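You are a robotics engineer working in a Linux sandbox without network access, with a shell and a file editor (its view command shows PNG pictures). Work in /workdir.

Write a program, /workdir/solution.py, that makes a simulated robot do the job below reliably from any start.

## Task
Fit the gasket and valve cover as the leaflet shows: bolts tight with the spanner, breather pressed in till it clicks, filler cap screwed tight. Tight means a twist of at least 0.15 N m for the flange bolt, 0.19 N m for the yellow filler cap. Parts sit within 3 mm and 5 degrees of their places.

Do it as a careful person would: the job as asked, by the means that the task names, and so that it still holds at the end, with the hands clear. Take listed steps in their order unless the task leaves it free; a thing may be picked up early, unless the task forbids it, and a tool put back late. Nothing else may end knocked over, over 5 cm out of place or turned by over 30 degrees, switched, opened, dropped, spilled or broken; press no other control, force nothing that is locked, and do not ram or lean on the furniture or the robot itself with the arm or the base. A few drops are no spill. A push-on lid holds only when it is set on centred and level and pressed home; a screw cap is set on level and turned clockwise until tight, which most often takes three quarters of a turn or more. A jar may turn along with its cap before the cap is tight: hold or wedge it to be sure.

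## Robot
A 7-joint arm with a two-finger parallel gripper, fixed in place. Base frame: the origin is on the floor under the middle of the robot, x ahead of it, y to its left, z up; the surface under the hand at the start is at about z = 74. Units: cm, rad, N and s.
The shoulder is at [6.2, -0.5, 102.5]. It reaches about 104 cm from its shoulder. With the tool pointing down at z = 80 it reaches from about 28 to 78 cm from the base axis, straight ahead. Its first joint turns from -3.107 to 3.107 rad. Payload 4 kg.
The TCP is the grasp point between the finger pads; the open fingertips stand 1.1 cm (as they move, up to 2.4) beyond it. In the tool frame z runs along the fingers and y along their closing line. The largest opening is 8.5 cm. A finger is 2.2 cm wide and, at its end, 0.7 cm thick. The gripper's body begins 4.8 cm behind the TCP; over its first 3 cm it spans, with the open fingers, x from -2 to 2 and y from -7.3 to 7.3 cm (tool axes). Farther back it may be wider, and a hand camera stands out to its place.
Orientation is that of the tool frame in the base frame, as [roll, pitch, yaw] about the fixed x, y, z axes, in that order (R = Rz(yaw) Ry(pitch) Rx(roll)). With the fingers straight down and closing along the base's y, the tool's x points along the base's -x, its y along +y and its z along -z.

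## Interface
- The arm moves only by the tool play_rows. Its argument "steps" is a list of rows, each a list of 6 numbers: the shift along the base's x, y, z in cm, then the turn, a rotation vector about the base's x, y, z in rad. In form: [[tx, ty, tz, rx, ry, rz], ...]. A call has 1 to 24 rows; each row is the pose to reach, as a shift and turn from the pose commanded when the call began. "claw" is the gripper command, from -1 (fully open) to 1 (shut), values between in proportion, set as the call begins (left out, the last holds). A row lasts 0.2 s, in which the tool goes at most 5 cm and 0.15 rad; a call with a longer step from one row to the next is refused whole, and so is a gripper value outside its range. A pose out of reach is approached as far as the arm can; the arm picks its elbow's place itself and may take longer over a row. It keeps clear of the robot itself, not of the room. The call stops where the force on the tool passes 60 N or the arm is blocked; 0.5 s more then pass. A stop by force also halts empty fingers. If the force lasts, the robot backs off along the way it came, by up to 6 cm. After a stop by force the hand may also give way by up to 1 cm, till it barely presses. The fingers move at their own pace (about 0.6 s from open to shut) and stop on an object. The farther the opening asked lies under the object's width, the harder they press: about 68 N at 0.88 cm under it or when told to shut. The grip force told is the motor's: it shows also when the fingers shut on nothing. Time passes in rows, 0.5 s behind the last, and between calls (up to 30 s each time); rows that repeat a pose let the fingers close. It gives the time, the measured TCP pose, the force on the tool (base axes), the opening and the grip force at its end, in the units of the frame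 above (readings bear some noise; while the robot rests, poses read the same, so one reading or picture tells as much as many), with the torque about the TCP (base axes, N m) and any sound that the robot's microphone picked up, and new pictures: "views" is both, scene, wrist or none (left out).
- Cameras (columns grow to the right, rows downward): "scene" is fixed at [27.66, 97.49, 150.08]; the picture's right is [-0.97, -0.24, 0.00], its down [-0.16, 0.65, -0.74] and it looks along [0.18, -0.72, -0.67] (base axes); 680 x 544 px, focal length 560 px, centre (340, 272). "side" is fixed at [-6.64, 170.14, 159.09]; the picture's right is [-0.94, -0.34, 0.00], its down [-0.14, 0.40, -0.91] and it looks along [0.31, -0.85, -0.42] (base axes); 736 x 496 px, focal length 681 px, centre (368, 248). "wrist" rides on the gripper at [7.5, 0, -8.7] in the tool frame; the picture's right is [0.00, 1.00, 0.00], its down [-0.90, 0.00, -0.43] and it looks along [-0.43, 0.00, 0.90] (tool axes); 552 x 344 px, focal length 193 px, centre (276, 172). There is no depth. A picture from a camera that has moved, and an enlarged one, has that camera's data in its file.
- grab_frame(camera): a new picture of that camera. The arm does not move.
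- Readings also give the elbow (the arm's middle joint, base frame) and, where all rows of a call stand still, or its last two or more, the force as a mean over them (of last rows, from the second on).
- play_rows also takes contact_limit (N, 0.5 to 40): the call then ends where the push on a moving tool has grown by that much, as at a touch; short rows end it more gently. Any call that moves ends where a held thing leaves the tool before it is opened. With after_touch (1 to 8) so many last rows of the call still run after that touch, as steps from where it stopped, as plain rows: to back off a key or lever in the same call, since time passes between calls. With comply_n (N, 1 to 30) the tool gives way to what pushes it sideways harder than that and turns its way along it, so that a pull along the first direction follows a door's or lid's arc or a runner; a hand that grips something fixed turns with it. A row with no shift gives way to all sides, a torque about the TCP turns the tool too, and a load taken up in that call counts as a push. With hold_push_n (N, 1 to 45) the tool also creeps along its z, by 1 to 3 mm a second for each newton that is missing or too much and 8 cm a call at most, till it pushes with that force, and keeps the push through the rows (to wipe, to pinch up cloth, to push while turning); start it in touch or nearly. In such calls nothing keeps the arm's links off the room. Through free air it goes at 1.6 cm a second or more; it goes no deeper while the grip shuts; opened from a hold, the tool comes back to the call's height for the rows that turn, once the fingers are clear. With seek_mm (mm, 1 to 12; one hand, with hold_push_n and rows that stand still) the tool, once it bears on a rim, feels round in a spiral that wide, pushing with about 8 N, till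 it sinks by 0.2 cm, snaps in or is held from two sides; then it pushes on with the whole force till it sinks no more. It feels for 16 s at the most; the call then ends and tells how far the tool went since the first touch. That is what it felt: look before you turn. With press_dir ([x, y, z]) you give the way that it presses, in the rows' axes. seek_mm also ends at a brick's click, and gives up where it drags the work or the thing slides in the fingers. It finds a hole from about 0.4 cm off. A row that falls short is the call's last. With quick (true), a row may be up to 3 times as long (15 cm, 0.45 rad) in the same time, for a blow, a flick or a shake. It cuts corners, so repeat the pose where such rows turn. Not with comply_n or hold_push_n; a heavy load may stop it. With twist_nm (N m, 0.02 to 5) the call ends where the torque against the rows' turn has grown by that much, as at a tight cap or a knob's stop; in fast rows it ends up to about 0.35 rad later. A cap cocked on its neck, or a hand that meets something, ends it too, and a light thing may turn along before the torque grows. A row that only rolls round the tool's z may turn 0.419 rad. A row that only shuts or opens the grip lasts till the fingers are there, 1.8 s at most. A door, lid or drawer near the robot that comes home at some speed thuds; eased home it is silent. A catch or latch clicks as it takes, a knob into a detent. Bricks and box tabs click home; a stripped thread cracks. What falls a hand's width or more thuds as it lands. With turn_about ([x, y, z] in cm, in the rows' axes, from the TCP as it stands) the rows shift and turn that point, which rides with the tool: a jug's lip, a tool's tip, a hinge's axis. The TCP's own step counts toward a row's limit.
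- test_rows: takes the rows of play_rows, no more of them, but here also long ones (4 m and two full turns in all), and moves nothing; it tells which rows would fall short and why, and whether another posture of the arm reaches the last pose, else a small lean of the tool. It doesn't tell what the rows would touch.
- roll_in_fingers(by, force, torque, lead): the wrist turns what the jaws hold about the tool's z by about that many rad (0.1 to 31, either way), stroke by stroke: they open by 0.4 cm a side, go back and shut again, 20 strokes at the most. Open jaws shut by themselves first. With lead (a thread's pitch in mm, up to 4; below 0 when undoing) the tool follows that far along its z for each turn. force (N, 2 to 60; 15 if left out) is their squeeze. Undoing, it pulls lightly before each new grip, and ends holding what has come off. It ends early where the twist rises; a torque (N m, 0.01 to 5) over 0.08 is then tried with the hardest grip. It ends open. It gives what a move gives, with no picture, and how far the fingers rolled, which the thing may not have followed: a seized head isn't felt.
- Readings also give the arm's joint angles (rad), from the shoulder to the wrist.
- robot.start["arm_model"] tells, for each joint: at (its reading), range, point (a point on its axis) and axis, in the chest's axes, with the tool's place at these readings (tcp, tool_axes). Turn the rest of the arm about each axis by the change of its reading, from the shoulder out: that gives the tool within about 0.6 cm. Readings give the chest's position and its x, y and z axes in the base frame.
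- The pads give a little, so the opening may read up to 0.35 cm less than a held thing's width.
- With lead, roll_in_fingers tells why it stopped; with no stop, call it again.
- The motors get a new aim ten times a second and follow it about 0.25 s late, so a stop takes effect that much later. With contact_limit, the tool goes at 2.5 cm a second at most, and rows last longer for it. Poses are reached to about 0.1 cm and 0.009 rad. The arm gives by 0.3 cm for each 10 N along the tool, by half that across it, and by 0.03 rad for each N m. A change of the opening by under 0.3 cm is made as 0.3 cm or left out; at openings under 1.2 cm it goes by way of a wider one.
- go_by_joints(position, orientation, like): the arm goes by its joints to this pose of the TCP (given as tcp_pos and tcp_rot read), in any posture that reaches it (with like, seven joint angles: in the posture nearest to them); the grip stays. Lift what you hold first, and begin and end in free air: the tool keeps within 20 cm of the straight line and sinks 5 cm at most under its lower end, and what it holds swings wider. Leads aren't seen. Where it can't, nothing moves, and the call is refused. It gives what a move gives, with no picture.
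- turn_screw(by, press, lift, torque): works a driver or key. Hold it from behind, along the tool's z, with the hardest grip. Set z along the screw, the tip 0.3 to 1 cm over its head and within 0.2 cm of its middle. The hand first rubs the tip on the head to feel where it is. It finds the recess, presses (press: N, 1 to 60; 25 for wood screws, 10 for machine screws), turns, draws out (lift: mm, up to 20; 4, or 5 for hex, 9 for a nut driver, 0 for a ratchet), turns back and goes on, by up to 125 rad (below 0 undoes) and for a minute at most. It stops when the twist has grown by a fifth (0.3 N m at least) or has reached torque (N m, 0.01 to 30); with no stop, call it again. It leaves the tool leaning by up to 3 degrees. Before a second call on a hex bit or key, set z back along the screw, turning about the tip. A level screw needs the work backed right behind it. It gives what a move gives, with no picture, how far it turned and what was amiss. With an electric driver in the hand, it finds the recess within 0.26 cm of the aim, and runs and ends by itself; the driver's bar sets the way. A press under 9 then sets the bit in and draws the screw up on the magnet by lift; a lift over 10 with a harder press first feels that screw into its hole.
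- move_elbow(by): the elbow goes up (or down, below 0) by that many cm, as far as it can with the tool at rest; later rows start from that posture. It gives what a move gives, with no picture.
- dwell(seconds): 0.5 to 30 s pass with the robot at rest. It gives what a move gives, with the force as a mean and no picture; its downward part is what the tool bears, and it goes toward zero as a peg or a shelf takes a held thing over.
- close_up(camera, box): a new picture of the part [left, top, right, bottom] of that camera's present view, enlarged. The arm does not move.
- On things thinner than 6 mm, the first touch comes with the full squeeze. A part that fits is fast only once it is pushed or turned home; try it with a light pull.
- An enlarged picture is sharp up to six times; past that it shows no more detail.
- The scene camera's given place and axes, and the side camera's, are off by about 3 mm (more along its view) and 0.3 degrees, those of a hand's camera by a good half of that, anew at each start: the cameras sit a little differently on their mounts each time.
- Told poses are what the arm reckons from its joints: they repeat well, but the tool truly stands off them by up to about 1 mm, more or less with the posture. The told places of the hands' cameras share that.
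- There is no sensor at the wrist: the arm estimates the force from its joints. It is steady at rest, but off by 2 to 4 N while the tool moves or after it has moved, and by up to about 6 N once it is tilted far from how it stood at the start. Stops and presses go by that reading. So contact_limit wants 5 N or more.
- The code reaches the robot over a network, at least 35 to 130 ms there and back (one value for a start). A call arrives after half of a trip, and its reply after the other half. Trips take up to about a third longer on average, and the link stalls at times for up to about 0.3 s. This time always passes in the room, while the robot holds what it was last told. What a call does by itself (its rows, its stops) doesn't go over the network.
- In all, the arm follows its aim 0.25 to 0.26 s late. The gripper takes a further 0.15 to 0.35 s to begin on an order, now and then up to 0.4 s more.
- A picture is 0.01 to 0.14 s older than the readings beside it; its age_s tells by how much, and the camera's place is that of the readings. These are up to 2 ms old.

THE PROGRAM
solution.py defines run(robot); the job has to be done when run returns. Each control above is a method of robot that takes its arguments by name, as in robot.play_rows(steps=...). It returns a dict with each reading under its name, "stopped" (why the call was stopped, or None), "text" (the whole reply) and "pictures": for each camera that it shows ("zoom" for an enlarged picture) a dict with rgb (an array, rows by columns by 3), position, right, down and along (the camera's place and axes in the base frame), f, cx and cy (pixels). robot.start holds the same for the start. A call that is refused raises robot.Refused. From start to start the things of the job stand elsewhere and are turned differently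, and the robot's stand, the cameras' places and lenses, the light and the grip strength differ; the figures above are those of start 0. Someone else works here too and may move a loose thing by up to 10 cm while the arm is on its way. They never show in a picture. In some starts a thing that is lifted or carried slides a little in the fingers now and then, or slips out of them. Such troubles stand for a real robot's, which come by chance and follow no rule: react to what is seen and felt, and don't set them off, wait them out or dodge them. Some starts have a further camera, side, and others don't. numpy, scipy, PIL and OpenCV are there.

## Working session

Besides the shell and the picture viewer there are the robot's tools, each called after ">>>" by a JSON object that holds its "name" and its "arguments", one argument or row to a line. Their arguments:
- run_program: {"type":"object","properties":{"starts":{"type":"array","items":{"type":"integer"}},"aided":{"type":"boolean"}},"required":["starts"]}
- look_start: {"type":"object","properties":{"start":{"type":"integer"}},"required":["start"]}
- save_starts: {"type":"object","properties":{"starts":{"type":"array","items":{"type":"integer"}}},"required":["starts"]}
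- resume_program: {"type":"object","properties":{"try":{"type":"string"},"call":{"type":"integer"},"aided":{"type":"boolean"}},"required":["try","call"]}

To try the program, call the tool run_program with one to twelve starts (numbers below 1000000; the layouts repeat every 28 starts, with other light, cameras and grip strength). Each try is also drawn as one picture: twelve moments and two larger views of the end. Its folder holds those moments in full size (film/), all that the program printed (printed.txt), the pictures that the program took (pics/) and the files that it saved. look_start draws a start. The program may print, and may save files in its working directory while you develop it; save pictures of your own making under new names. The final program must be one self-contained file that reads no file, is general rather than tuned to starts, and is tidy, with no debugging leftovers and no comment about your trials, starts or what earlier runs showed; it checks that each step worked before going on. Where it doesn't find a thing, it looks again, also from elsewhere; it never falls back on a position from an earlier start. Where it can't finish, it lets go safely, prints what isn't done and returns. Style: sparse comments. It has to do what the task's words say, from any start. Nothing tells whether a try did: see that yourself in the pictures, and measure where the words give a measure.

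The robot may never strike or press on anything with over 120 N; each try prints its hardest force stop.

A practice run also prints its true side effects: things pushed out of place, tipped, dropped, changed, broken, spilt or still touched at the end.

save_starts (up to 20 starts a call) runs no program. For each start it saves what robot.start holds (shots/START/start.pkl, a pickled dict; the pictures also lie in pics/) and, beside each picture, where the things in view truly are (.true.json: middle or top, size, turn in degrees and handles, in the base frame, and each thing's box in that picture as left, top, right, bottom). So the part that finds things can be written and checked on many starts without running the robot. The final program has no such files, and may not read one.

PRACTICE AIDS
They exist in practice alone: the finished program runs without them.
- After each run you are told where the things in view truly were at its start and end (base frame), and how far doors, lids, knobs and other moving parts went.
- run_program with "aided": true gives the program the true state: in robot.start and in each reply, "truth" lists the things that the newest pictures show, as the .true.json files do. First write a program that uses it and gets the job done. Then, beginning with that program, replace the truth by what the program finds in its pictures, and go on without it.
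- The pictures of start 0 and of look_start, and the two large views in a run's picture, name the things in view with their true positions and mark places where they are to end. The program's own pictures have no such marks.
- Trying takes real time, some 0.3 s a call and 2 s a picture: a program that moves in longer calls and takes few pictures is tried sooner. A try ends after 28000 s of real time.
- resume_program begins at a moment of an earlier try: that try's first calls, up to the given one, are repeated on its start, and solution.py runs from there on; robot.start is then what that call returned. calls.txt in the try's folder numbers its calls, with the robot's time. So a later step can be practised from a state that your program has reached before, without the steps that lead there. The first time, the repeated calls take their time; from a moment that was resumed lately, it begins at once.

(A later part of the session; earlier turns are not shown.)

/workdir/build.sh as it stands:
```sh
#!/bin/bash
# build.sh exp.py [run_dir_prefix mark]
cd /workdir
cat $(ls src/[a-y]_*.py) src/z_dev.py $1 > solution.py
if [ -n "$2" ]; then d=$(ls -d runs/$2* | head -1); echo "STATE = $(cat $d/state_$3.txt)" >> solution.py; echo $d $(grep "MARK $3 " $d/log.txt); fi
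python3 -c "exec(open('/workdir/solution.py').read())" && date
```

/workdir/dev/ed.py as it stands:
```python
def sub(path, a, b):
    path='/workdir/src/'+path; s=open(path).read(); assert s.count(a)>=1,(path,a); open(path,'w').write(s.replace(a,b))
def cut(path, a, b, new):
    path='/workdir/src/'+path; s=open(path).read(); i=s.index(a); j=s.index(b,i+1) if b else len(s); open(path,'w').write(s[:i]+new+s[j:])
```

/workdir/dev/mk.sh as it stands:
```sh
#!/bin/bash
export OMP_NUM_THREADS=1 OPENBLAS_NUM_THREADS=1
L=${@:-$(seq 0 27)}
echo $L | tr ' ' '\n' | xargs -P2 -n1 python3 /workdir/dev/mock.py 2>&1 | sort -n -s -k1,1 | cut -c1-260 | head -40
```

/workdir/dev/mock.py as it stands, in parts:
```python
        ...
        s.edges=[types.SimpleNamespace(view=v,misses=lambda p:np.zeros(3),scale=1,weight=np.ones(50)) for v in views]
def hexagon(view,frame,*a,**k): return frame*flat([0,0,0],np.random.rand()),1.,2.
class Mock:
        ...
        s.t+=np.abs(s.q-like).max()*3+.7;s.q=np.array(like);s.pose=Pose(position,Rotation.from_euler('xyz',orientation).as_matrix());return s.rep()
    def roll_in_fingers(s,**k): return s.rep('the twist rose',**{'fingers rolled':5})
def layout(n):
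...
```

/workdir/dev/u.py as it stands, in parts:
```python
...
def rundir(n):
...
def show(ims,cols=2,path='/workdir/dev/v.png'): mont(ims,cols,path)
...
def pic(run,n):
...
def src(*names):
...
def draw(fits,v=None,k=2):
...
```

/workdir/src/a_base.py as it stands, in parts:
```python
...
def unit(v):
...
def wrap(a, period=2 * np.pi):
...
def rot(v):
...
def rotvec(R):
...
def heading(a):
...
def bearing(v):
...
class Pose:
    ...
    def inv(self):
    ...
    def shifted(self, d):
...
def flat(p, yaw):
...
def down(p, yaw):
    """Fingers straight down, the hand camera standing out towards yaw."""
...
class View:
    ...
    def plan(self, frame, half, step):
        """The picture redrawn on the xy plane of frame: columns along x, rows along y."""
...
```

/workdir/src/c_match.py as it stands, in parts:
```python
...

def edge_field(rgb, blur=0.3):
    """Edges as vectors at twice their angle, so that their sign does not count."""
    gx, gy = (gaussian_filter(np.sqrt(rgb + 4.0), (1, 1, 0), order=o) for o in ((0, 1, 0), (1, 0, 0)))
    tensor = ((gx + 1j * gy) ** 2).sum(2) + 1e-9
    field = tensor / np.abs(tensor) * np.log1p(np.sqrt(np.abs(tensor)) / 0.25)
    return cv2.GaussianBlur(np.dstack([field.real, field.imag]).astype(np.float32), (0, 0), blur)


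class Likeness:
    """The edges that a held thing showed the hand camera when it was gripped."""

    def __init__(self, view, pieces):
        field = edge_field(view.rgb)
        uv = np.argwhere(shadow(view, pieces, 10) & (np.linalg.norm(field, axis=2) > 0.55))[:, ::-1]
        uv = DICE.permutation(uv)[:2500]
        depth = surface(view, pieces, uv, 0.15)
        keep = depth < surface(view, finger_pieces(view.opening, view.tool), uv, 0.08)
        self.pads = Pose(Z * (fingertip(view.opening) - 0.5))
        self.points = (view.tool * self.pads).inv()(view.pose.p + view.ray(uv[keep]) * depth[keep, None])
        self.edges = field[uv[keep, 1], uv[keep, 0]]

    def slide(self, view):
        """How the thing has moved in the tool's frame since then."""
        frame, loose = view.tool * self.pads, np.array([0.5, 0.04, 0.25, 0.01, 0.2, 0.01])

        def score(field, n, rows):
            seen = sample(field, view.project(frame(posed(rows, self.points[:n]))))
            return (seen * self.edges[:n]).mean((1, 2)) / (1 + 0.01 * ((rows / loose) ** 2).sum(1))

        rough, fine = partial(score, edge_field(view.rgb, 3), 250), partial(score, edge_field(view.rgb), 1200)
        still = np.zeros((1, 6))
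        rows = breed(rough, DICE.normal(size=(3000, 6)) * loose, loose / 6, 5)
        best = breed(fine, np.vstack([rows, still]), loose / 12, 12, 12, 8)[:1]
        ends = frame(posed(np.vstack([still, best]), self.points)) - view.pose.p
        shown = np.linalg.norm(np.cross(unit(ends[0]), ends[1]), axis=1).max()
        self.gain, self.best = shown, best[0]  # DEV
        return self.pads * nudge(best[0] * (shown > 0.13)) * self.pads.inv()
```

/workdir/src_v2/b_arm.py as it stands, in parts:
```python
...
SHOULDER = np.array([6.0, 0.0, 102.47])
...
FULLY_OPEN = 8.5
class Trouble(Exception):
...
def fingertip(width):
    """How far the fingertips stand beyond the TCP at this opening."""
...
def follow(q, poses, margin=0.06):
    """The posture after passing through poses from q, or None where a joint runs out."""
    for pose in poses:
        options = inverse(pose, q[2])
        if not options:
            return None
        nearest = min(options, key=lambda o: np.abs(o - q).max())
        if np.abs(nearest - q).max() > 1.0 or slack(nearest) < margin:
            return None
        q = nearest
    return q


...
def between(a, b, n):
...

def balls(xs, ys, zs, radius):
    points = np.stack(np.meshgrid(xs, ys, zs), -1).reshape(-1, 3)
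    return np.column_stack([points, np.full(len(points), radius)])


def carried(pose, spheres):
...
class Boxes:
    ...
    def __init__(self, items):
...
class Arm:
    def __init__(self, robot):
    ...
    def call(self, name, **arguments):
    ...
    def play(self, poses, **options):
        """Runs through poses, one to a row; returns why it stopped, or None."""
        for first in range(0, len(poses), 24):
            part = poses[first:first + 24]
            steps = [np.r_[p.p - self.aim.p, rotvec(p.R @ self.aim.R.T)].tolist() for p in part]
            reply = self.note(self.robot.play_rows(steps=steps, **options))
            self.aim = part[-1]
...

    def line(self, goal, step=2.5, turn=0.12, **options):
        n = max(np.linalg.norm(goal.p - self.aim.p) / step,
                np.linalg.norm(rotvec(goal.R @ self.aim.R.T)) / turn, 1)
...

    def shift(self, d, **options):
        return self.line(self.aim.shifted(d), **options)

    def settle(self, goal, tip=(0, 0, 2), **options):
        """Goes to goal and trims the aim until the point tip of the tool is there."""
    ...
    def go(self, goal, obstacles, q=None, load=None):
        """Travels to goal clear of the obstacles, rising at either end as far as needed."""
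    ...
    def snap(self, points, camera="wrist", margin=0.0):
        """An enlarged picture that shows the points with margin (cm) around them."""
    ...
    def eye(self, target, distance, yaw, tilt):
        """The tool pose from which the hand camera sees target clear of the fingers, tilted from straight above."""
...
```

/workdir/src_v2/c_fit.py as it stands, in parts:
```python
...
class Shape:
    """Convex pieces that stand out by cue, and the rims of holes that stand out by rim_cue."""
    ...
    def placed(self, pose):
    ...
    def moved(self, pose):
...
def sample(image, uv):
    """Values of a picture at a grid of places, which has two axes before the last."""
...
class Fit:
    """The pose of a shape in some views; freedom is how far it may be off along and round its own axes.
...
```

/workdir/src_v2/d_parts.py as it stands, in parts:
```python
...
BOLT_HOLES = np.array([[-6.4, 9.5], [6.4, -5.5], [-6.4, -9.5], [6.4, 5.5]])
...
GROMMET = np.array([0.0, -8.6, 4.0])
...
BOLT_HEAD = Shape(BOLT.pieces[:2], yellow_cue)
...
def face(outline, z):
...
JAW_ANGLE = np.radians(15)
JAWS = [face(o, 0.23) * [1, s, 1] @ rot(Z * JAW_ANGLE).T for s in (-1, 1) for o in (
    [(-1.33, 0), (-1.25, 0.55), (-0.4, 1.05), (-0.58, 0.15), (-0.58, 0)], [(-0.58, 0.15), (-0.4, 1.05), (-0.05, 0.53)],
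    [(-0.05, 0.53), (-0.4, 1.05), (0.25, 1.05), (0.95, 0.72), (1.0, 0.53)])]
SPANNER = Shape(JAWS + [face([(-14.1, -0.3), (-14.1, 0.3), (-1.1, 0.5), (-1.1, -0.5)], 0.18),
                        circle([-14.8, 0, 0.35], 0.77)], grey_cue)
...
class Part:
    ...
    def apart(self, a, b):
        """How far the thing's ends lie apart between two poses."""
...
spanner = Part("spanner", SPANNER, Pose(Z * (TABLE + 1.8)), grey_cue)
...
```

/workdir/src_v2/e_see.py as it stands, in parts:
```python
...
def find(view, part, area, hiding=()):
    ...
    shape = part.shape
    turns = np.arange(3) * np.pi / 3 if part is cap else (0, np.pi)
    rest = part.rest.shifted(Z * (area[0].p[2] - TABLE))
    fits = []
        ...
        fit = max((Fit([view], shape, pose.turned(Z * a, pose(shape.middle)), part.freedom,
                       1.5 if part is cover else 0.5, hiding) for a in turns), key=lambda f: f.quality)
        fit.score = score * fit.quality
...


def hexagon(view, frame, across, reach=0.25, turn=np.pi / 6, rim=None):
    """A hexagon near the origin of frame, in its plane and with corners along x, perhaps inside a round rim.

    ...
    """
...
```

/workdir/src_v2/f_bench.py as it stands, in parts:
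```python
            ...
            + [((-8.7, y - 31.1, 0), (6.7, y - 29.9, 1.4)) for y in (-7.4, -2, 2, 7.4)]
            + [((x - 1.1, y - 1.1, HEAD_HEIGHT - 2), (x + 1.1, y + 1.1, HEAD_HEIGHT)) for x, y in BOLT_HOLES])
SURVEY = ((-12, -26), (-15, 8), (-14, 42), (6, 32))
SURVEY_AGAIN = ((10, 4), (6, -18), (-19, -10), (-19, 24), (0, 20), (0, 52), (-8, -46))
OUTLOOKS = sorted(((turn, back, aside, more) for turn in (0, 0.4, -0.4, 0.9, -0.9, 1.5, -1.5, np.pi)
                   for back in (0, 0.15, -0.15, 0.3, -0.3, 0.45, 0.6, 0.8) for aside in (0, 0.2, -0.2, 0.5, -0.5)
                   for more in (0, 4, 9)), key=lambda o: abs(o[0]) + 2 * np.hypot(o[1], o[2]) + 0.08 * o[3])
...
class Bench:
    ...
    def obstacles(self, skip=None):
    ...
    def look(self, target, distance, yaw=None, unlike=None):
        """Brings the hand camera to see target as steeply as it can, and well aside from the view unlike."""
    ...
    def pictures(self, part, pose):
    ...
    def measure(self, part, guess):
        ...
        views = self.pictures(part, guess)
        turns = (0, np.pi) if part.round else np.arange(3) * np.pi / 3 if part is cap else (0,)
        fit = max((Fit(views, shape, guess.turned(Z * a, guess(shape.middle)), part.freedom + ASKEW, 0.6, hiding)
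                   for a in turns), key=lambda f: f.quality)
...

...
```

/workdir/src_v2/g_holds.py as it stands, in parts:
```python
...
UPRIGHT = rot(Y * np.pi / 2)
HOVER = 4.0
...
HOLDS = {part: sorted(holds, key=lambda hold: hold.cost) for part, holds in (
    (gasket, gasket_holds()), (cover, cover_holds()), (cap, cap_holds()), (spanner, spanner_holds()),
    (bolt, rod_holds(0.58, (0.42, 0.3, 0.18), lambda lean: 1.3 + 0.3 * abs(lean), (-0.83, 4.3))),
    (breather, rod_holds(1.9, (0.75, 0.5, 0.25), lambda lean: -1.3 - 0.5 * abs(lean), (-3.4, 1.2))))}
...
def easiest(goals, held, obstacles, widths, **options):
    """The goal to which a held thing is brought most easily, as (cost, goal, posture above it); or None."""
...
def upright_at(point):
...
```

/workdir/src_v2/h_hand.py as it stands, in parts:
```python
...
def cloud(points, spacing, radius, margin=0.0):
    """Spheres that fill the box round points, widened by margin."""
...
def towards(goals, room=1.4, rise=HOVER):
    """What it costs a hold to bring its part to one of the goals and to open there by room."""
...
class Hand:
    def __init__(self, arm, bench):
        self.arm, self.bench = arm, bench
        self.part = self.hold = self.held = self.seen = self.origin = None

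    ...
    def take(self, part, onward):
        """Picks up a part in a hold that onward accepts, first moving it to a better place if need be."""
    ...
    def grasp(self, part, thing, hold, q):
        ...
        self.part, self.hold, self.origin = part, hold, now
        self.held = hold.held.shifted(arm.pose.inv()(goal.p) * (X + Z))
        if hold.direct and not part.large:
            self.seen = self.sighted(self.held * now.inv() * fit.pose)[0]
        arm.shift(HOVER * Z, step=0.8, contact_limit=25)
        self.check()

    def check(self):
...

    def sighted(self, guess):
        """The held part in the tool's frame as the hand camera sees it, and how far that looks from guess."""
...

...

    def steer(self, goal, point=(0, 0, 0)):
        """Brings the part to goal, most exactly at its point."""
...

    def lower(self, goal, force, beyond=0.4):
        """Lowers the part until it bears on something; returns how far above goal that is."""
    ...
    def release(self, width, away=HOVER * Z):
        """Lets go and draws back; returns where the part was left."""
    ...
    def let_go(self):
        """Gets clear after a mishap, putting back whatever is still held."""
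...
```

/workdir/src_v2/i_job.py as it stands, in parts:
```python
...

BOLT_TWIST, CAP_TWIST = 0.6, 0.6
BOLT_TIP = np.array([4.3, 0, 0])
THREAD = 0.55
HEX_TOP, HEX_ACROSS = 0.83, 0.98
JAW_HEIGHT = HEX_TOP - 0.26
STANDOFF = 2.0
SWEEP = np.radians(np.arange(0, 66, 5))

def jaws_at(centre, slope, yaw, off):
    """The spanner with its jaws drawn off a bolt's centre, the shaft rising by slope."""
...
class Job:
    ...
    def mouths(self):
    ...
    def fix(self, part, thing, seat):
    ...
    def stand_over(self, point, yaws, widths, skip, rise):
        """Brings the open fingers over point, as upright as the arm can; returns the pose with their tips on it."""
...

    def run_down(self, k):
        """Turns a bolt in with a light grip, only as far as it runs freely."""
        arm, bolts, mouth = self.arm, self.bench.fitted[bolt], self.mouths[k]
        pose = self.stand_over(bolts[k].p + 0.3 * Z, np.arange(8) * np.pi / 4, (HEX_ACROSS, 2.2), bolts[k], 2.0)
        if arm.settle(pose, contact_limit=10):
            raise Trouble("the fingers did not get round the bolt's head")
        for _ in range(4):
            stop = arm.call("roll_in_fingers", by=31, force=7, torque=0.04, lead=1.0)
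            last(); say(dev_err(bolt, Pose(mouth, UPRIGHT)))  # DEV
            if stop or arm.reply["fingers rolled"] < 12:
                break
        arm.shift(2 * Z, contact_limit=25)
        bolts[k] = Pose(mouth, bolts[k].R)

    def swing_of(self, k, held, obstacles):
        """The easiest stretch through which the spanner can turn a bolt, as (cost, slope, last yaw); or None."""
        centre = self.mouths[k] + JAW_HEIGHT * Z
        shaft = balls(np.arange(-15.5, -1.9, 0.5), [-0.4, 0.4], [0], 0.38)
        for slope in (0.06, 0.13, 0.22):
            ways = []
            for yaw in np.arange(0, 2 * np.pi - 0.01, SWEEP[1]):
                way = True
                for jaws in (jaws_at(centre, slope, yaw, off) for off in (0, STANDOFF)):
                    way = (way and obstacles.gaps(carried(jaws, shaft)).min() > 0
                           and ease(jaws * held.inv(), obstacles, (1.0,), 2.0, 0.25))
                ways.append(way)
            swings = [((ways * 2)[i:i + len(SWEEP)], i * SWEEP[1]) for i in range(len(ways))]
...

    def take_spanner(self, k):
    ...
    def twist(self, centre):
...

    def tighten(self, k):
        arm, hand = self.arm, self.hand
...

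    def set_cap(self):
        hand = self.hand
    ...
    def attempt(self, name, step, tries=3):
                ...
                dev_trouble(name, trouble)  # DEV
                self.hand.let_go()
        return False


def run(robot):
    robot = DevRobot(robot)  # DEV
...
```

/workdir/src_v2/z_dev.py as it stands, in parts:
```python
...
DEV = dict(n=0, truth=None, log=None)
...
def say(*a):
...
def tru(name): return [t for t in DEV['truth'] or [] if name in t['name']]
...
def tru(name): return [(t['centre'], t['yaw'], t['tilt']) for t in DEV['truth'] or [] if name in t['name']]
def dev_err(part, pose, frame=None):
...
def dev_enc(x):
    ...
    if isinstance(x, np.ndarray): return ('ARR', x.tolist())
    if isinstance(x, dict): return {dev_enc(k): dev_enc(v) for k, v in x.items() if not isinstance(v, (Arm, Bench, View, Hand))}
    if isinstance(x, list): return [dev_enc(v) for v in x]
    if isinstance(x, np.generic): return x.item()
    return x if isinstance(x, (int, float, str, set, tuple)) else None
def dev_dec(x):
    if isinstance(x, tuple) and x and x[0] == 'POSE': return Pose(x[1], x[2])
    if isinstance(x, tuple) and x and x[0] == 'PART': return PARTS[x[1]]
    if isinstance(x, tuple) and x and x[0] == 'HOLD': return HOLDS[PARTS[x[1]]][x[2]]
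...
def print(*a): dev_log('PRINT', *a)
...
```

View /workdir/dev/v.png

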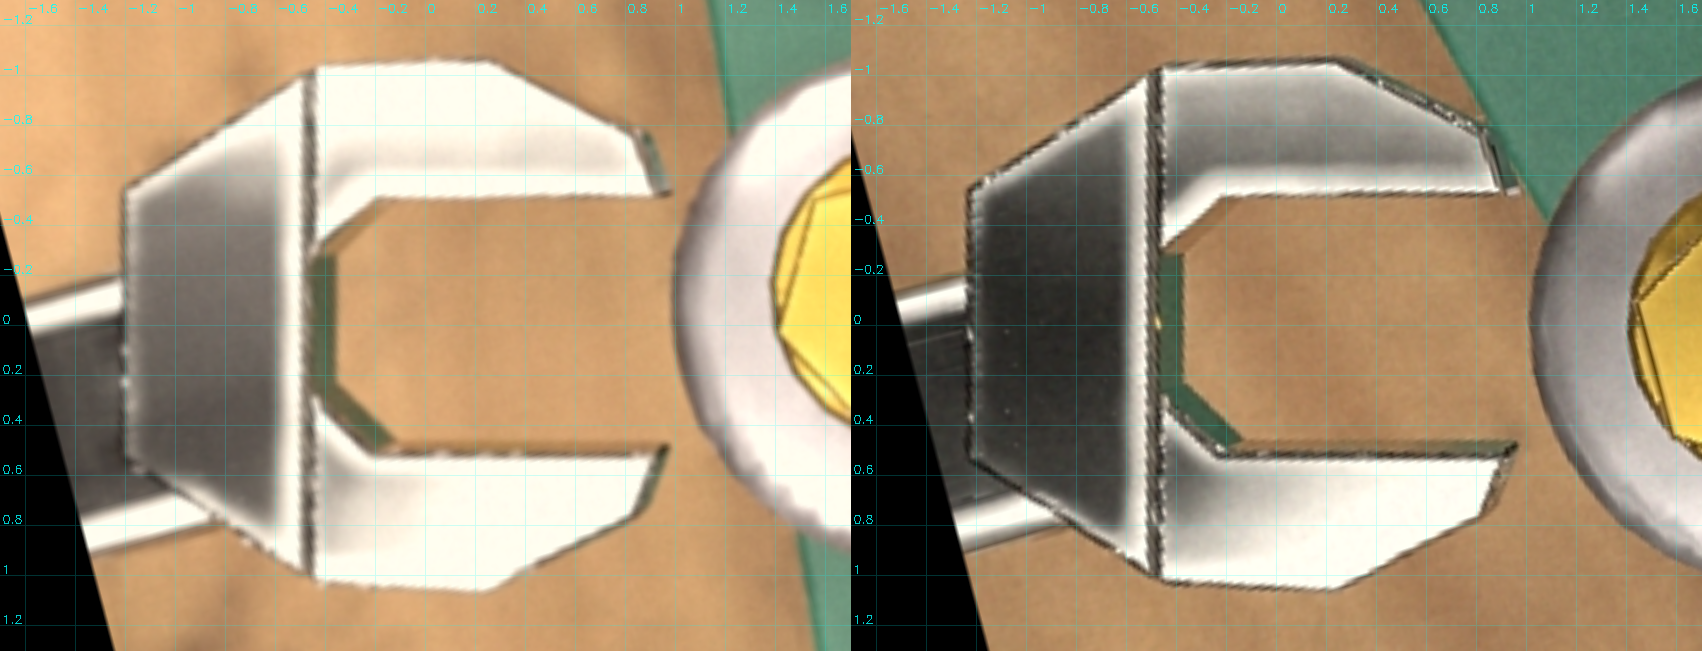

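```bash
cd /workdir && cat > /tmp/e.py <<'E'
exec(open('/workdir/dev/ed.py').read())
cut('d_parts.py','JAWS = [','SPANNER = ','''JAWS = [face(o, 0.23) * [1, s, 1] @ rot(Z * JAW_ANGLE).T for s in (-1, 1) for o in (
    [(-1.24, 0), (-1.24, 0.54), (-0.47, 1.02), (-0.47, 0)], [(-0.47, 0.3), (-0.47, 1.02), (-0.22, 0.52)],
    [(-0.47, 0.52), (-0.47, 1.02), (0.24, 1.06), (0.82, 0.77), (0.89, 0.52)])]
''')
cut('c_match.py','def edge_field','class Likeness','''def edge_field(rgb, blur=0.3):
    """Edges as vectors at twice their angle, so that their sign does not count."""
    layers = np.dstack([np.sqrt(rgb + 4.0), 10 * np.log((rgb[..., 1] + 15.0) / (rgb[..., 2] + 15.0))])
    gx, gy = (gaussian_filter(layers, (1, 1, 0), order=o) for o in ((0, 1, 0), (1, 0, 0)))
    tensor = ((gx + 1j * gy) ** 2).sum(2) + 1e-9
    field = 1.3 * tensor / np.sqrt(np.abs(tensor)) / (0.15 + np.sqrt(gaussian_filter(np.abs(tensor), 3)))
    return cv2.GaussianBlur(np.dstack([field.real, field.imag]).astype(np.float32), (0, 0), blur)


''')
E
python3 /tmp/e.py; cat > /tmp/t3.py <<'E'
exec(open('/workdir/dev/u.py').read());src()
held=HOLDS[spanner][0].held
ims=[]
def tz(v,th):
    t=[t for t in v.truth if 'spanner' in t['name']]
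    return (np.round((np.array(t[0]['centre'])-th([-7.3,0,0]))@th.R,1),t[0]['tilt'],round(float(np.degrees(np.arccos(th.R[2,2]))))) if t else None
for run in ('021_start16','021_start12','021_start25'):
    L=[l for l in open(rundir(run)+'/log.txt') if l.startswith('PIC')]
    lk=None;c=0
    for i,l in enumerate(L):
        n=int(l.split()[1])
        if "['sighted', 'grasp', 'take', 'take_spanner" in l: v=pic(run,n);lk=Likeness(v,SPANNER.placed(v.tool*held))
        if "['tighten'" not in l: continue
        c+=1
        if c%2 or c>18: continue
        v=pic(run,n);th=v.tool*held
        sl=held.inv()*lk.slide(pic(run,n-1))*held
        out=[]
        for cue in (grey_cue,any_edge):
            j=Fit([v],Shape(JAWS,cue),th*sl,(.4,.1,.5,0,0,0.02),.3);out.append('%s %.2f'%(np.round((th.inv()*j.pose).p,2),j.quality))
        print(run[9:],n,'lk',np.round(sl.p,2),*out,tz(v,th))
        if c%6==4: ims.append(draw([j],k=1))
show(ims,3)
E
python3 /tmp/t3.py
```

```text
16 72 lk [0. 0. 0.] [-0.02 -0.    0.21] 0.88 [-0.02 -0.    0.22] 0.93 (array([-0. , -0. ,  0.1]), 6, 6)
16 76 lk [ 0.07  0.11 -0.11] [0.05 0.01 0.09] 0.78 [0.05 0.01 0.1 ] 0.93 (array([0.1, 0. , 0.1]), 7, 5)
16 80 lk [ 0.03  0.09 -0.2 ] [ 0.06 -0.    0.1 ] 0.80 [ 0.05 -0.    0.11] 0.94 (array([-0. ,  0. ,  0.1]), 6, 4)
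16 84 lk [ 0.07  0.06 -0.16] [ 0.06 -0.05  0.07] 0.83 [ 0.06 -0.05  0.07] 0.93 (array([ 0. , -0.1,  0.1]), 7, 5)
16 89 lk [ 0.15  0.11 -0.79] [ 0.12 -0.01 -0.61] 0.85 [ 0.11 -0.01 -0.66] 0.95 (array([ 0.3, -0. ,  0.4]), 12, 2)
16 93 lk [ 0.13  0.14 -0.77] [ 0.09  0.03 -0.62] 0.62 [ 0.09  0.03 -0.59] 0.92 (array([0.3, 0.1, 0.5]), 6, 4)
16 97 lk [ 0.14  0.09 -0.87] [ 0.14  0.   -0.74] 0.69 [ 0.15  0.   -0.69] 0.90 (array([ 0.4, -0. ,  0.5]), 1, 10)
16 102 lk [ 0.08  0.06 -0.9 ] [ 0.11 -0.03 -0.73] 0.73 [ 0.08 -0.03 -0.75] 0.96 (array([ 0.2, -0.1,  0.5]), 2, 13)
16 106 lk [ 0.09  0.06 -0.99] [ 0.11 -0.04 -0.71] 0.77 [ 0.09 -0.04 -0.73] 0.94 (array([ 0.2, -0.1,  0.5]), 1, 13)
12 72 lk [0. 0. 0.] [ 0.07  0.   -0.03] 0.81 [ 0.06  0.   -0.05] 0.93 (array([ 0.2, -0.1, -0.1]), 3, 4)
12 77 lk [ 0.2  -0.01 -0.45] [ 0.26 -0.02 -0.43] 0.82 [ 0.25 -0.02 -0.42] 0.92 (array([ 0.3, -0. ,  0.1]), 7, 3)
12 81 lk [ 0.52  0.04 -0.33] [ 0.54  0.   -0.36] 0.69 [ 0.53 -0.   -0.37] 0.89 (array([0.5, 0. , 0. ]), 2, 5)
12 91 lk [0. 0. 0.] [-0.   -0.01 -0.01] 0.81 [-0.01 -0.02 -0.02] 0.93 (array([ 0.1, -0. , -0.1]), 4, 4)
12 95 lk [-0.01  0.04 -0.2 ] [-0.01  0.   -0.19] 0.84 [-0.01 -0.   -0.18] 0.93 (array([ 0.1, -0.1,  0.1]), 4, 2)
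12 99 lk [ 0.05  0.08 -0.33] [ 0.06  0.02 -0.34] 0.84 [ 0.06  0.02 -0.35] 0.94 (array([ 0.2, -0.1,  0.1]), 4, 1)
12 104 lk [-0.    0.07 -1.28] [-0.04  0.03 -1.51] 0.47 [-0.08  0.01 -1.69] 0.93 (array([ 0.5, -0. ,  0.9]), 8, 15)
12 108 lk [ 0.    0.08 -1.34] [-0.06  0.04 -1.65] 0.50 [-0.08  0.03 -1.69] 0.96 (array([ 0.4, -0. ,  1. ]), 8, 15)
12 112 lk [-0.01  0.08 -1.38] [-0.06 -0.   -1.61] 0.52 [-0.07 -0.   -1.69] 0.95 (array([ 0.4, -0.1,  1. ]), 7, 15)
25 72 lk [0. 0. 0.] [0.06 0.03 0.03] 0.84 [0.06 0.03 0.01] 0.91 (array([ 0.1, -0.1, -0. ]), 4, 4)
25 77 lk [ 0.05  0.05 -0.7 ] [ 0.11  0.06 -0.53] 0.59 [ 0.07  0.05 -0.66] 0.91 (array([ 0.2, -0. ,  0.5]), 3, 11)
25 82 lk [ 0.03 -0.   -0.71] [ 0.1   0.01 -0.69] 0.77 [ 0.07  0.   -0.7 ] 0.97 (array([ 0.2, -0.1,  0.4]), 4, 13)
```

View /workdir/dev/v.png

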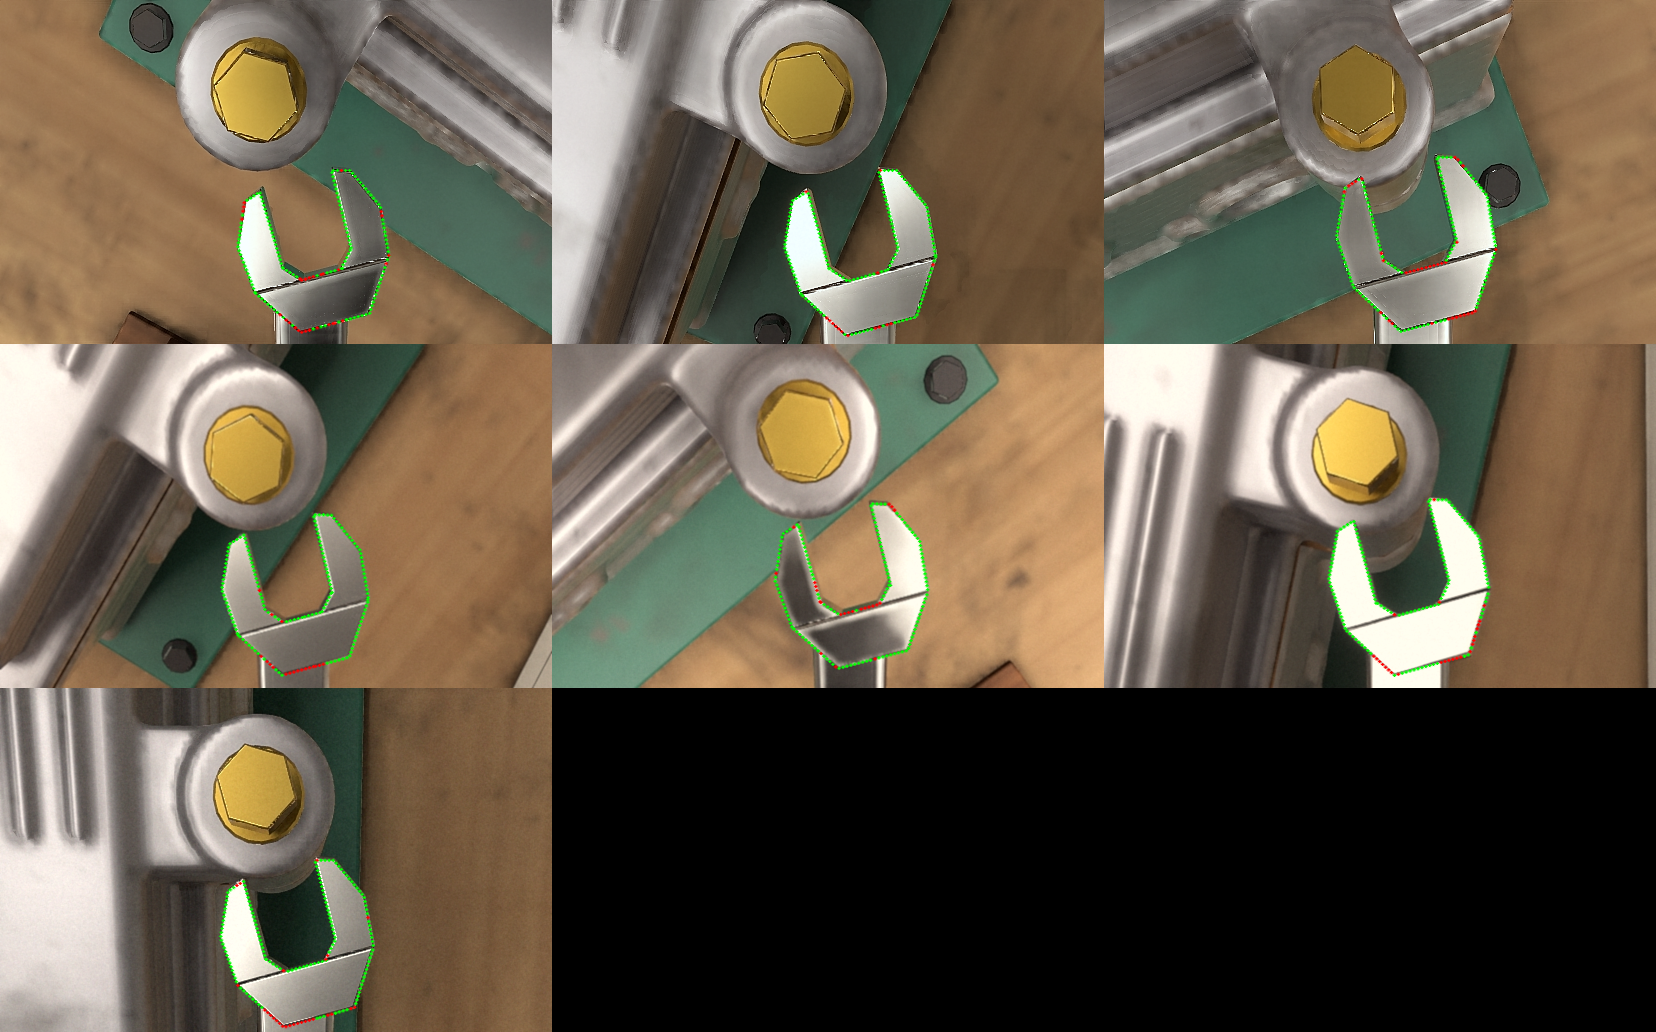

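```bash
cd /workdir && cat > /tmp/e.py <<'E'
exec(open('/workdir/dev/ed.py').read())
# arm: subdivide long steps
sub('b_arm.py','''        """Runs through poses, one to a row; returns why it stopped, or None."""
''','''        """Runs through poses, one to a row where they are near enough; returns why it stopped, or None."""
        poses = [p for a, b in zip([self.aim] + poses, poses) for p in stepped(a, b, 4.5, 0.14)]
''')
cut('b_arm.py','        n = max(np.linalg.norm(goal.p - self.aim.p) / step,','    def shift','''        return self.play(stepped(self.aim, goal, step, turn) + [goal], **options)

''')
sub('b_arm.py','def balls(','''def stepped(a, b, step, turn):
    n = max(np.linalg.norm(b.p - a.p) / step, np.linalg.norm(rotvec(b.R @ a.R.T)) / turn, 1)
    return between(a, b, int(np.ceil(n)))


def balls(''')
# fixtures
sub('f_bench.py','''for x, y in BOLT_HOLES])
SURVEY''','''for x, y in BOLT_HOLES]
            + [((x - 0.45, y - 0.45, 0), (x + 0.45, y + 0.45, z)) for s in (-1, 1) for x, y, z in (
                (-17.5, 9 * s, 0.85), (-17.5, 21 + 2.4 * s, 0.85), (-17.5, -27 + 5 * s, 1.3),
                (-7.7, 12.7 * s, 1.25), (7.7, 12.7 * s, 1.25))])
SURVEY''')
sub('e_see.py','def hexagon(','''def lettering(view, pose):
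    """The share of dark print where the filler cap, lying so, bears its word."""
    red = view.plan(pose * Pose([0, 1.3, 2.1]), (0.9, 0.4), 0.03)[0][..., 0]
    return np.mean(red < 0.6 * np.percentile(red, 75))


def hexagon(''')
cut('e_see.py','def hexagon(',None,'''def hexagon(view, middle, across):
    """The bearing of a corner of the level hexagon at middle."""
    step, half = 0.01, 1.0
    level = np.log(view.plan(Pose(middle), (half, half), step)[0] + 20.0)
    gx, gy = (gaussian_filter(level, (1.4, 1.4, 0), order=o) for o in ((0, 1, 0), (1, 0, 0)))
    tensor = gaussian_filter(((gx + 1j * gy) ** 2).sum(2), 1.0)
    tensor = np.dstack([tensor.real, tensor.imag]).astype(np.float32)
    facing = np.repeat(np.pi / 6 + np.arange(6) * np.pi / 3, 9)
    points = (across / 2 + 1j * np.tile(np.linspace(-0.25, 0.25, 9), 6)) * np.exp(1j * facing)

    def clarity(centres, yaw, scale):
        at = (np.reshape(centres, (-1, 1)) + scale * points * np.exp(1j * yaw)) / step
        seen = sample(tensor, np.dstack([at.real, at.imag]) + round(half / step))
        edge = seen[..., 0] * np.cos(2 * (facing + yaw)) + seen[..., 1] * np.sin(2 * (facing + yaw))
        return np.log1p(np.sqrt(np.maximum(edge, 0)) / 0.015).mean(1)

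    grid = np.arange(-0.04, 0.041, 0.02)
    centres = (grid + 1j * grid[:, None]).ravel()
    tries = [(yaw, scale) for yaw in np.arange(0, np.pi / 3, 0.04) for scale in (0.97, 1.0, 1.03)]
    scores = np.array([clarity(centres, *t) for t in tries])
    k, c = np.unravel_index(scores.argmax(), scores.shape)
    x = np.r_[centres[c].real, centres[c].imag, tries[k]]
    return minimize(lambda x: -clarity(x[0] + 1j * x[1], *x[2:])[0], x, method="Nelder-Mead",
                    options=dict(initial_simplex=np.vstack([x, x + 0.012 * np.eye(4)]), xatol=5e-4)).x[2]
''')
sub('e_see.py','''    turns = np.arange(3) * np.pi / 3 if part is cap else (0, np.pi)
''','')
sub('e_see.py','for a in turns), key','for a in (0, np.pi)), key')
sub('f_bench.py','''        turns = (0, np.pi) if part.round else np.arange(3) * np.pi / 3 if part is cap else (0,)
''','''        turns = (0, np.pi) if part.round else (0, 0.5) if part is cap else (0,)
''')
sub('f_bench.py','''            return None
        self.look(fit.pose''','''            return None
        if part is cap:
            fit.pose = max((fit.pose * flat(np.zeros(3), k * np.pi / 3) for k in range(6)), key=partial(lettering, views[0]))
            say('lettering', np.array([lettering(views[0], fit.pose * flat(np.zeros(3), k * np.pi / 3)) for k in range(6)]))  # DEV
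        self.look(fit.pose''')
# hand
sub('h_hand.py','self.part = self.hold = self.held = self.seen = self.origin = None','self.part = self.hold = self.held = self.gripped = self.planned = self.likeness = self.origin = None')
cut('h_hand.py','        self.held = hold.held.shifted(arm.pose','        arm.shift(HOVER * Z, step=0.8','''        self.held = self.gripped = hold.held.shifted(arm.pose.inv()(goal.p) * (X + Z))
        self.planned = hold.held
        self.likeness = None if part.large else Likeness(self.picture(), part.shape.placed(self.thing))
''')
cut('h_hand.py','    def sighted(','    def steer(','''    def picture(self):
        return self.arm.snap((self.arm.pose * self.gripped)(self.part.shape.points), margin=1.2)

    def follow(self, held):
        """Takes note of where the part now sits in the hand; plans are made anew only after a real slide."""
        say('follow', self.held.inv() * held, dev_err(self.part, self.arm.pose * held, self.arm.pose))  # DEV
        self.held = held
        change = self.planned * held.inv()
        if np.linalg.norm(change.p) > 0.4 or np.linalg.norm(rotvec(change.R)) > 0.06:
            self.planned = held

    def sight(self, views, shape):
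        """Fits a shape of the held part, which can slide and pitch between the pads; returns how well."""
        pads = Pose(Z * (fingertip(self.arm.opening) - 0.5), self.held.R if self.part is spanner else None)
        freedom = (0.4, 0.03, 0.04, 0.01, 0.1, 0.01) if self.part is spanner else (0.6, 0.04, 0.4, 0.02, 0.2, 0.02)
        fit = Fit(views, shape.moved(pads.inv() * self.held), self.arm.pose * pads, freedom, 0.6 if self.part.large else 0.3)
        say('sight', fit.quality)  # DEV
        if fit.quality > 0.4:
            self.follow(self.arm.pose.inv() * fit.pose * pads.inv() * self.held)
        return fit.quality

    def watch(self):
        """Follows any slide of the part in the fingers."""
        self.check()
        if not self.part.large:
            self.follow(self.likeness.slide(self.picture()) * self.gripped)
        elif self.sight(self.bench.pictures(self.part, self.thing), self.part.shape) < 0.4:
            raise Trouble("the %s has turned in the fingers" % self.part.name)

    def carry(self, goals, room=1.4, rise=HOVER):
        """Brings the part over the goal that is easiest to reach, and returns that goal."""
        widths = (self.hold.width, min(self.hold.width + room, FULLY_OPEN))
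        for _ in range(4):
            planned = self.planned
            way = easiest(goals, planned, self.bench.obstacles(), widths, rise=rise)
            if not way:
                break
            _, goal, q = way
            load = carried(self.held, cloud(self.part.shape.points, 3.0, 0.1))
            try:
                self.bench.go((goal * planned.inv()).shifted(rise * Z), q, load)
            finally:
                self.check()
            self.watch()
            if self.planned is planned:
                return goal
        raise Trouble("the %s cannot be brought to its place" % self.part.name)

''')
# job
sub('i_job.py','BOLT_TWIST, CAP_TWIST = 0.6, 0.6','BOLT_TWIST, CAP_TWIST = 0.5, 0.6')
sub('i_job.py','''STANDOFF = 2.0
SWEEP = np.radians(np.arange(0, 66, 5))''','''STANDOFF, ENGAGED = 2.0, 0.25
SWEEP = np.radians(np.arange(0, 71, 5))''')
cut('i_job.py','    def run_down(','    def swing_of(','''    def run_down(self, k):
        """Turns a bolt in with a light grip, only as far as it runs freely."""
        arm, bolts, mouth = self.arm, self.bench.fitted[bolt], self.mouths[k]
        yaws = bearing(mouth - SHOULDER) + np.array([0.52])
        pose = self.stand_over(bolts[k].p + 0.3 * Z, yaws, (HEX_ACROSS, 2.2), bolts[k], 2.0)
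        upright, stops = pose.R[2, 2] < -0.9999, 0
        if arm.settle(pose, contact_limit=10):
            raise Trouble("the fingers did not get round the bolt's head")
        for _ in range(8 if upright else 50):
            stop = arm.call("roll_in_fingers", by=10.4 if upright else 1.05, force=7, torque=0.06, lead=10 * PITCH)
            rolled = arm.reply["fingers rolled"]
            say('rolled', rolled, bool(stop))  # DEV
            sunk = min(rolled / (2 * np.pi) * PITCH, bolts[k].p[2] - mouth[2])
            bolts[k], pose = bolts[k].shifted(-sunk * Z), pose.shifted(-sunk * Z)
            stops = stops + 1 if stop and rolled < 0.7 else int(bool(stop))
            if stops == 2:
                break
            arm.settle(down(pose.p, arm.pose.yaw) if upright else pose, turn=0.14)
        arm.shift(2 * Z, contact_limit=25)
        fit = Fit([arm.snap(mouth, margin=2)], BOLT_HEAD, Pose(mouth, UPRIGHT), (0.5, 0.06, 0.06, 0.4, 0, 0), 0.4)
        say('down', bolts[k].p - mouth, fit.pose.p - mouth, fit.quality, dev_err(bolt, Pose(mouth, UPRIGHT)))  # DEV
        if stops < 2:
            raise Trouble("the bolt does not run down")
        bolts[k] = Pose(mouth, bolts[k].R)

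''')
sub('i_job.py','THREAD = 0.55','THREAD, PITCH = 0.55, 0.1')
cut('i_job.py','    def tighten(','    def set_cap(','''    def bring_spanner(self, k):
        """Brings the spanner's jaws before a bolt; returns their slope and the yaw at which strokes end."""
        hand = self.hand
        for _ in range(5):
            planned = hand.planned
            swing = hand.part and self.swing_of(k, planned, self.bench.obstacles())
            if not swing or spanner.apart(planned, hand.gripped) > 2.5:
                if hand.part:
                    hand.let_go()
                self.take_spanner(k)
                continue
            _, slope, end = swing
            goal = hand.carry([jaws_at(self.mouths[k] + JAW_HEIGHT * Z, slope, end + SWEEP[9], STANDOFF)], 0.0, 2.0)
            if hand.planned is planned and not hand.steer(goal):
                return slope, end
        raise Trouble("the spanner cannot be brought to a bolt")

    def sight_bolt(self, k):
        """Sees the jaws and the bolt's head in one picture; returns the head's middle and the bearing of a corner."""
        hand, mouth = self.hand, self.mouths[k]
        for _ in range(2):
            hand.check()
            view = self.arm.snap([hand.thing.p, mouth + JAW_HEIGHT * Z], margin=1.4)
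            head = Fit([view], BOLT_HEAD, Pose(mouth, UPRIGHT), (0, 0.3, 0.3, 0.3, 0, 0), 0.35)
            if hand.sight([view], Shape(JAWS, any_edge)) > 0.7 and head.quality > 0.4:
                return head.pose.p + JAW_HEIGHT * Z, hexagon(view, head.pose.p + HEX_TOP * Z, HEX_ACROSS)
            hand.watch()
        raise Trouble("the spanner's jaws are not seen before the bolt")

    def engage(self, jaws, yaw):
        """Slides the jaws onto the head, trying a little to either side where they butt on it."""
        arm, hand = self.arm, self.hand
        for aside, turn in ((0, 0), (0.07, 0), (-0.07, 0), (0, 0.05), (0, -0.05)):
            offset = np.cross(Z, heading(yaw + JAW_ANGLE)) * aside
            hand.steer(jaws(yaw + turn, 1.6).shifted(offset))
            arm.line(jaws(yaw + turn, ENGAGED).shifted(offset) * hand.held.inv(), step=0.2, contact_limit=10)
            say('engage', aside, turn, jaws(yaw, ENGAGED).inv() * hand.thing, arm.force)  # DEV
            if np.linalg.norm(hand.thing.p - jaws(yaw, ENGAGED).p) < 0.3:
                return True
        return False

    def stroke(self, jaws, yaw, end):
        """Turns the bolt until it is tight or the swing ends; returns the yaw reached, and whether it is tight."""
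        arm, tool = self.arm, self.hand.held.inv()
        twists = [0.0] * 3
        while yaw > end + 0.05 and np.mean(twists[-3:]) < BOLT_TWIST and twists[-1] < 2 * BOLT_TWIST:
            yaw -= SWEEP[1]
            arm.play([jaws(yaw, ENGAGED) * tool] * 3, twist_nm=0.8)
            twists.append(self.twist(jaws(yaw, 0).p))
        say('stroke', np.degrees([yaw, end]), np.round(twists[3:], 2))  # DEV
        yaw += 0.02 + 0.08 * np.clip(twists[-1], 0, 1)
        arm.play([jaws(yaw, ENGAGED) * tool] * 3)
        return yaw, np.mean(twists[-3:]) >= BOLT_TWIST or twists[-1] >= 2 * BOLT_TWIST

    def tighten(self, k):
        """Takes strokes until two in a row, each with the spanner set on anew, meet the full twist."""
        arm, hand = self.arm, self.hand
        planned, firm = False, 0
        for _ in range(14):
            if planned is not hand.planned:
                slope, end = self.bring_spanner(k)
                planned, yaw = hand.planned, end + SWEEP[9]
            centre, corner = self.sight_bolt(k)
            start = end + SWEEP[-1] - (end + SWEEP[-1] + JAW_ANGLE - corner) % (np.pi / 3)
            if arm.play([jaws_at(centre, slope, a, STANDOFF) * hand.held.inv() for a in np.r_[np.linspace(yaw, start, 14), start]]):
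                raise Trouble("the spanner was stopped beside the bolt")
            centre, corner = self.sight_bolt(k)
            yaw = start + np.clip(wrap(corner - JAW_ANGLE - start, np.pi / 3) / 2, -0.05, 0.05)
            say('hex', centre - self.mouths[k], np.degrees([start, yaw]))  # DEV
            jaws = partial(jaws_at, centre, slope)
            if self.engage(jaws, yaw):
                yaw, tight = self.stroke(jaws, yaw, end)
                firm = firm + 1 if tight else 0
            arm.line(jaws(yaw, STANDOFF) * hand.held.inv(), step=0.4)
            if firm == 2:
                arm.shift(2 * Z)
                return
        raise Trouble("a bolt did not come tight")

    def press(self):
        """Pushes down in small steps until the breather clicks or the push is as hard as it may be."""
        arm, start = self.arm, self.arm.force[2]
        for _ in range(20):
            if "snap" in arm.heard or arm.force[2] - start > 46 or arm.play([arm.aim.shifted(-0.15 * Z)] * 3):
                break
        say('pressed', arm.heard, arm.force[2] - start, tru('breather'))  # DEV
        arm.shift(Z * 0.012 * max(arm.force[2] - start, 0), step=0.2)

    def press_breather(self):
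        arm, hand = self.arm, self.hand
        goals = upright_at(self.bench.fitted[cover][0](GROMMET))
        hand.take(breather, towards(goals))
        goal = hand.carry(goals, rise=3.0)
        hand.steer(goal.shifted(1.6 * Z), 1.2 * X)
        arm.snap([goal.p, goal.p + 6 * Z], 'scene', 2)  # DEV
        say('aim', dev_err(breather, hand.thing))  # DEV
        arm.heard = ""
        left = hand.lower(goal, 6)
        say('left', left)  # DEV
        self.press()
        say(hand.thing.p - goal.p)  # DEV
        thing = hand.release(hand.hold.width + 1.4, Z - 3 * unit(arm.pose.R[:, 2] * (X + Y)))
        arm.snap([goal.p, goal.p + 6 * Z], 'scene', 2)  # DEV
        say('is', dev_err(breather, goal))  # DEV
        if "snap" not in arm.heard:
            raise Trouble("the breather did not click in")
        self.fix(breather, thing, goal)

''')
sub('i_job.py','''                self.hand.let_go()
        return False''','''                try:
                    self.hand.let_go()
                except (Trouble, self.arm.robot.Refused) as trouble:
                    print("letting go: %s" % trouble)
        return False''')
sub('z_dev.py','if not isinstance(v, (Arm, Bench, View, Hand))}','if not isinstance(v, (Arm, Bench, View, Hand))}\n    if isinstance(x, Likeness): return (\'LIKE\', dev_enc(vars(x)))')
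sub('z_dev.py',"def dev_dec(x):\n","def dev_dec(x):\n    if isinstance(x, tuple) and x and x[0] == 'LIKE': o = Likeness.__new__(Likeness); vars(o).update(dev_dec(x[1])); return o\n")
s=open('/workdir/dev/mock.py').read()
s=s.replace("def hexagon(view,frame,*a,**k): return frame*flat([0,0,0],np.random.rand()),1.,2.","def hexagon(view,m,*a,**k): return float(np.round(m[0]))\ndef lettering(*a): return .3\nclass Likeness:\n    def __init__(s,*a): pass\n    def slide(s,v): return Pose()").replace("**{'fingers rolled':5}","**{'fingers rolled':.1}")
open('/workdir/dev/mock.py','w').write(s)
E
python3 /tmp/e.py && time dev/mk.sh
```

```text
0 CRASH Traceback (most recent call last):
  File "/workdir/src/i_job.py", line 265, in press_breather
    say(hand.thing.p - goal.p)  # DEV
    ~~~^^^^^^^^^^^^^^^^^^^^^^^
  File "/workdir/dev/mock.py", line 7, in say
    if VERB or a[0] in('aside','rake'): OUT.append(' '.join(str(np.round(x,2)) if isinstance(x,(float,np.ndarray)) else str(x) for x in a if not isinstance(x,Pose)))
               ^^^^^^^^^^^^^^^^^^^^^^^
ValueError: The truth value of an array with more than one element is ambiguous. Use a.any() or a.all()
 calls 255 sim 416 cpu 15 
  File "/workdir/src/i_job.py", line 265, in press_breather
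    say(hand.thing.p - goal.p)  # DEV
    ~~~^^^^^^^^^^^^^^^^^^^^^^^
  File "/workdir/dev/mock.py", line 7, in say
    if VERB or a[0] in('aside','rake'): OUT.append(' '.join(str(np.round(x,2)) if isinstance(x,(float,np.ndarray)) else str(x) for x in a if not isinstance(x,Pose)))
               ^^^^^^^^^^^^^^^^^^^^^^^
ValueError: The truth value of an array with more than one element is ambiguous. Use a.any() or a.all()
 calls 290 sim 481 cpu 22 aside cover 24 True | aside bolt 24 True
  File "/workdir/src/i_job.py", line 265, in press_breather
    say(hand.thing.p - goal.p)  # DEV
    ~~~^^^^^^^^^^^^^^^^^^^^^^^
  File "/workdir/dev/mock.py", line 7, in say
    if VERB or a[0] in('aside','rake'): OUT.append(' '.join(str(np.round(x,2)) if isinstance(x,(float,np.ndarray)) else str(x) for x in a if not isinstance(x,Pose)))
               ^^^^^^^^^^^^^^^^^^^^^^^
ValueError: The truth value of an array with more than one element is ambiguous. Use a.any() or a.all()
 calls 272 sim 460 cpu 17 aside bolt 24 True
  File "/workdir/src/i_job.py", line 265, in press_breather
    say(hand.thing.p - goal.p)  # DEV
    ~~~^^^^^^^^^^^^^^^^^^^^^^^
  File "/workdir/dev/mock.py", line 7, in say
    if VERB or a[0] in('aside','rake'): OUT.append(' '.join(str(np.round(x,2)) if isinstance(x,(float,np.ndarray)) else str(x) for x in a if not isinstance(x,Pose)))
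               ^^^^^^^^^^^^^^^^^^^^^^^
ValueError: The truth value of an array with more than one element is ambiguous. Use a.any() or a.all()
 calls 276 sim 467 cpu 18 aside bolt 24 True
  File "/workdir/src/i_job.py", line 265, in press_breather
    say(hand.thing.p - goal.p)  # DEV
    ~~~^^^^^^^^^^^^^^^^^^^^^^^
  File "/workdir/dev/mock.py", line 7, in say
    if VERB or a[0] in('aside','rake'): OUT.append(' '.join(str(np.round(x,2)) if isinstance(x,(float,np.ndarray)) else str(x) for x in a if not isinstance(x,Pose)))
               ^^^^^^^^^^^^^^^^^^^^^^^
ValueError: The truth value of an array with more than one element is ambiguous. Use a.any() or a.all()
real	4m40.302s
user	8m18.561s
sys	0m45.506s
```

```bash
cd /workdir && sed -i 's/say(hand.thing.p - goal.p)  # DEV/say("at", hand.thing.p - goal.p)  # DEV/' src/i_job.py && ./build.sh exp/none.py && (nohup dev/mk.sh > /tmp/mk.txt 2>&1 &)
```

```text
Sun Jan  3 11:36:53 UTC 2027
```

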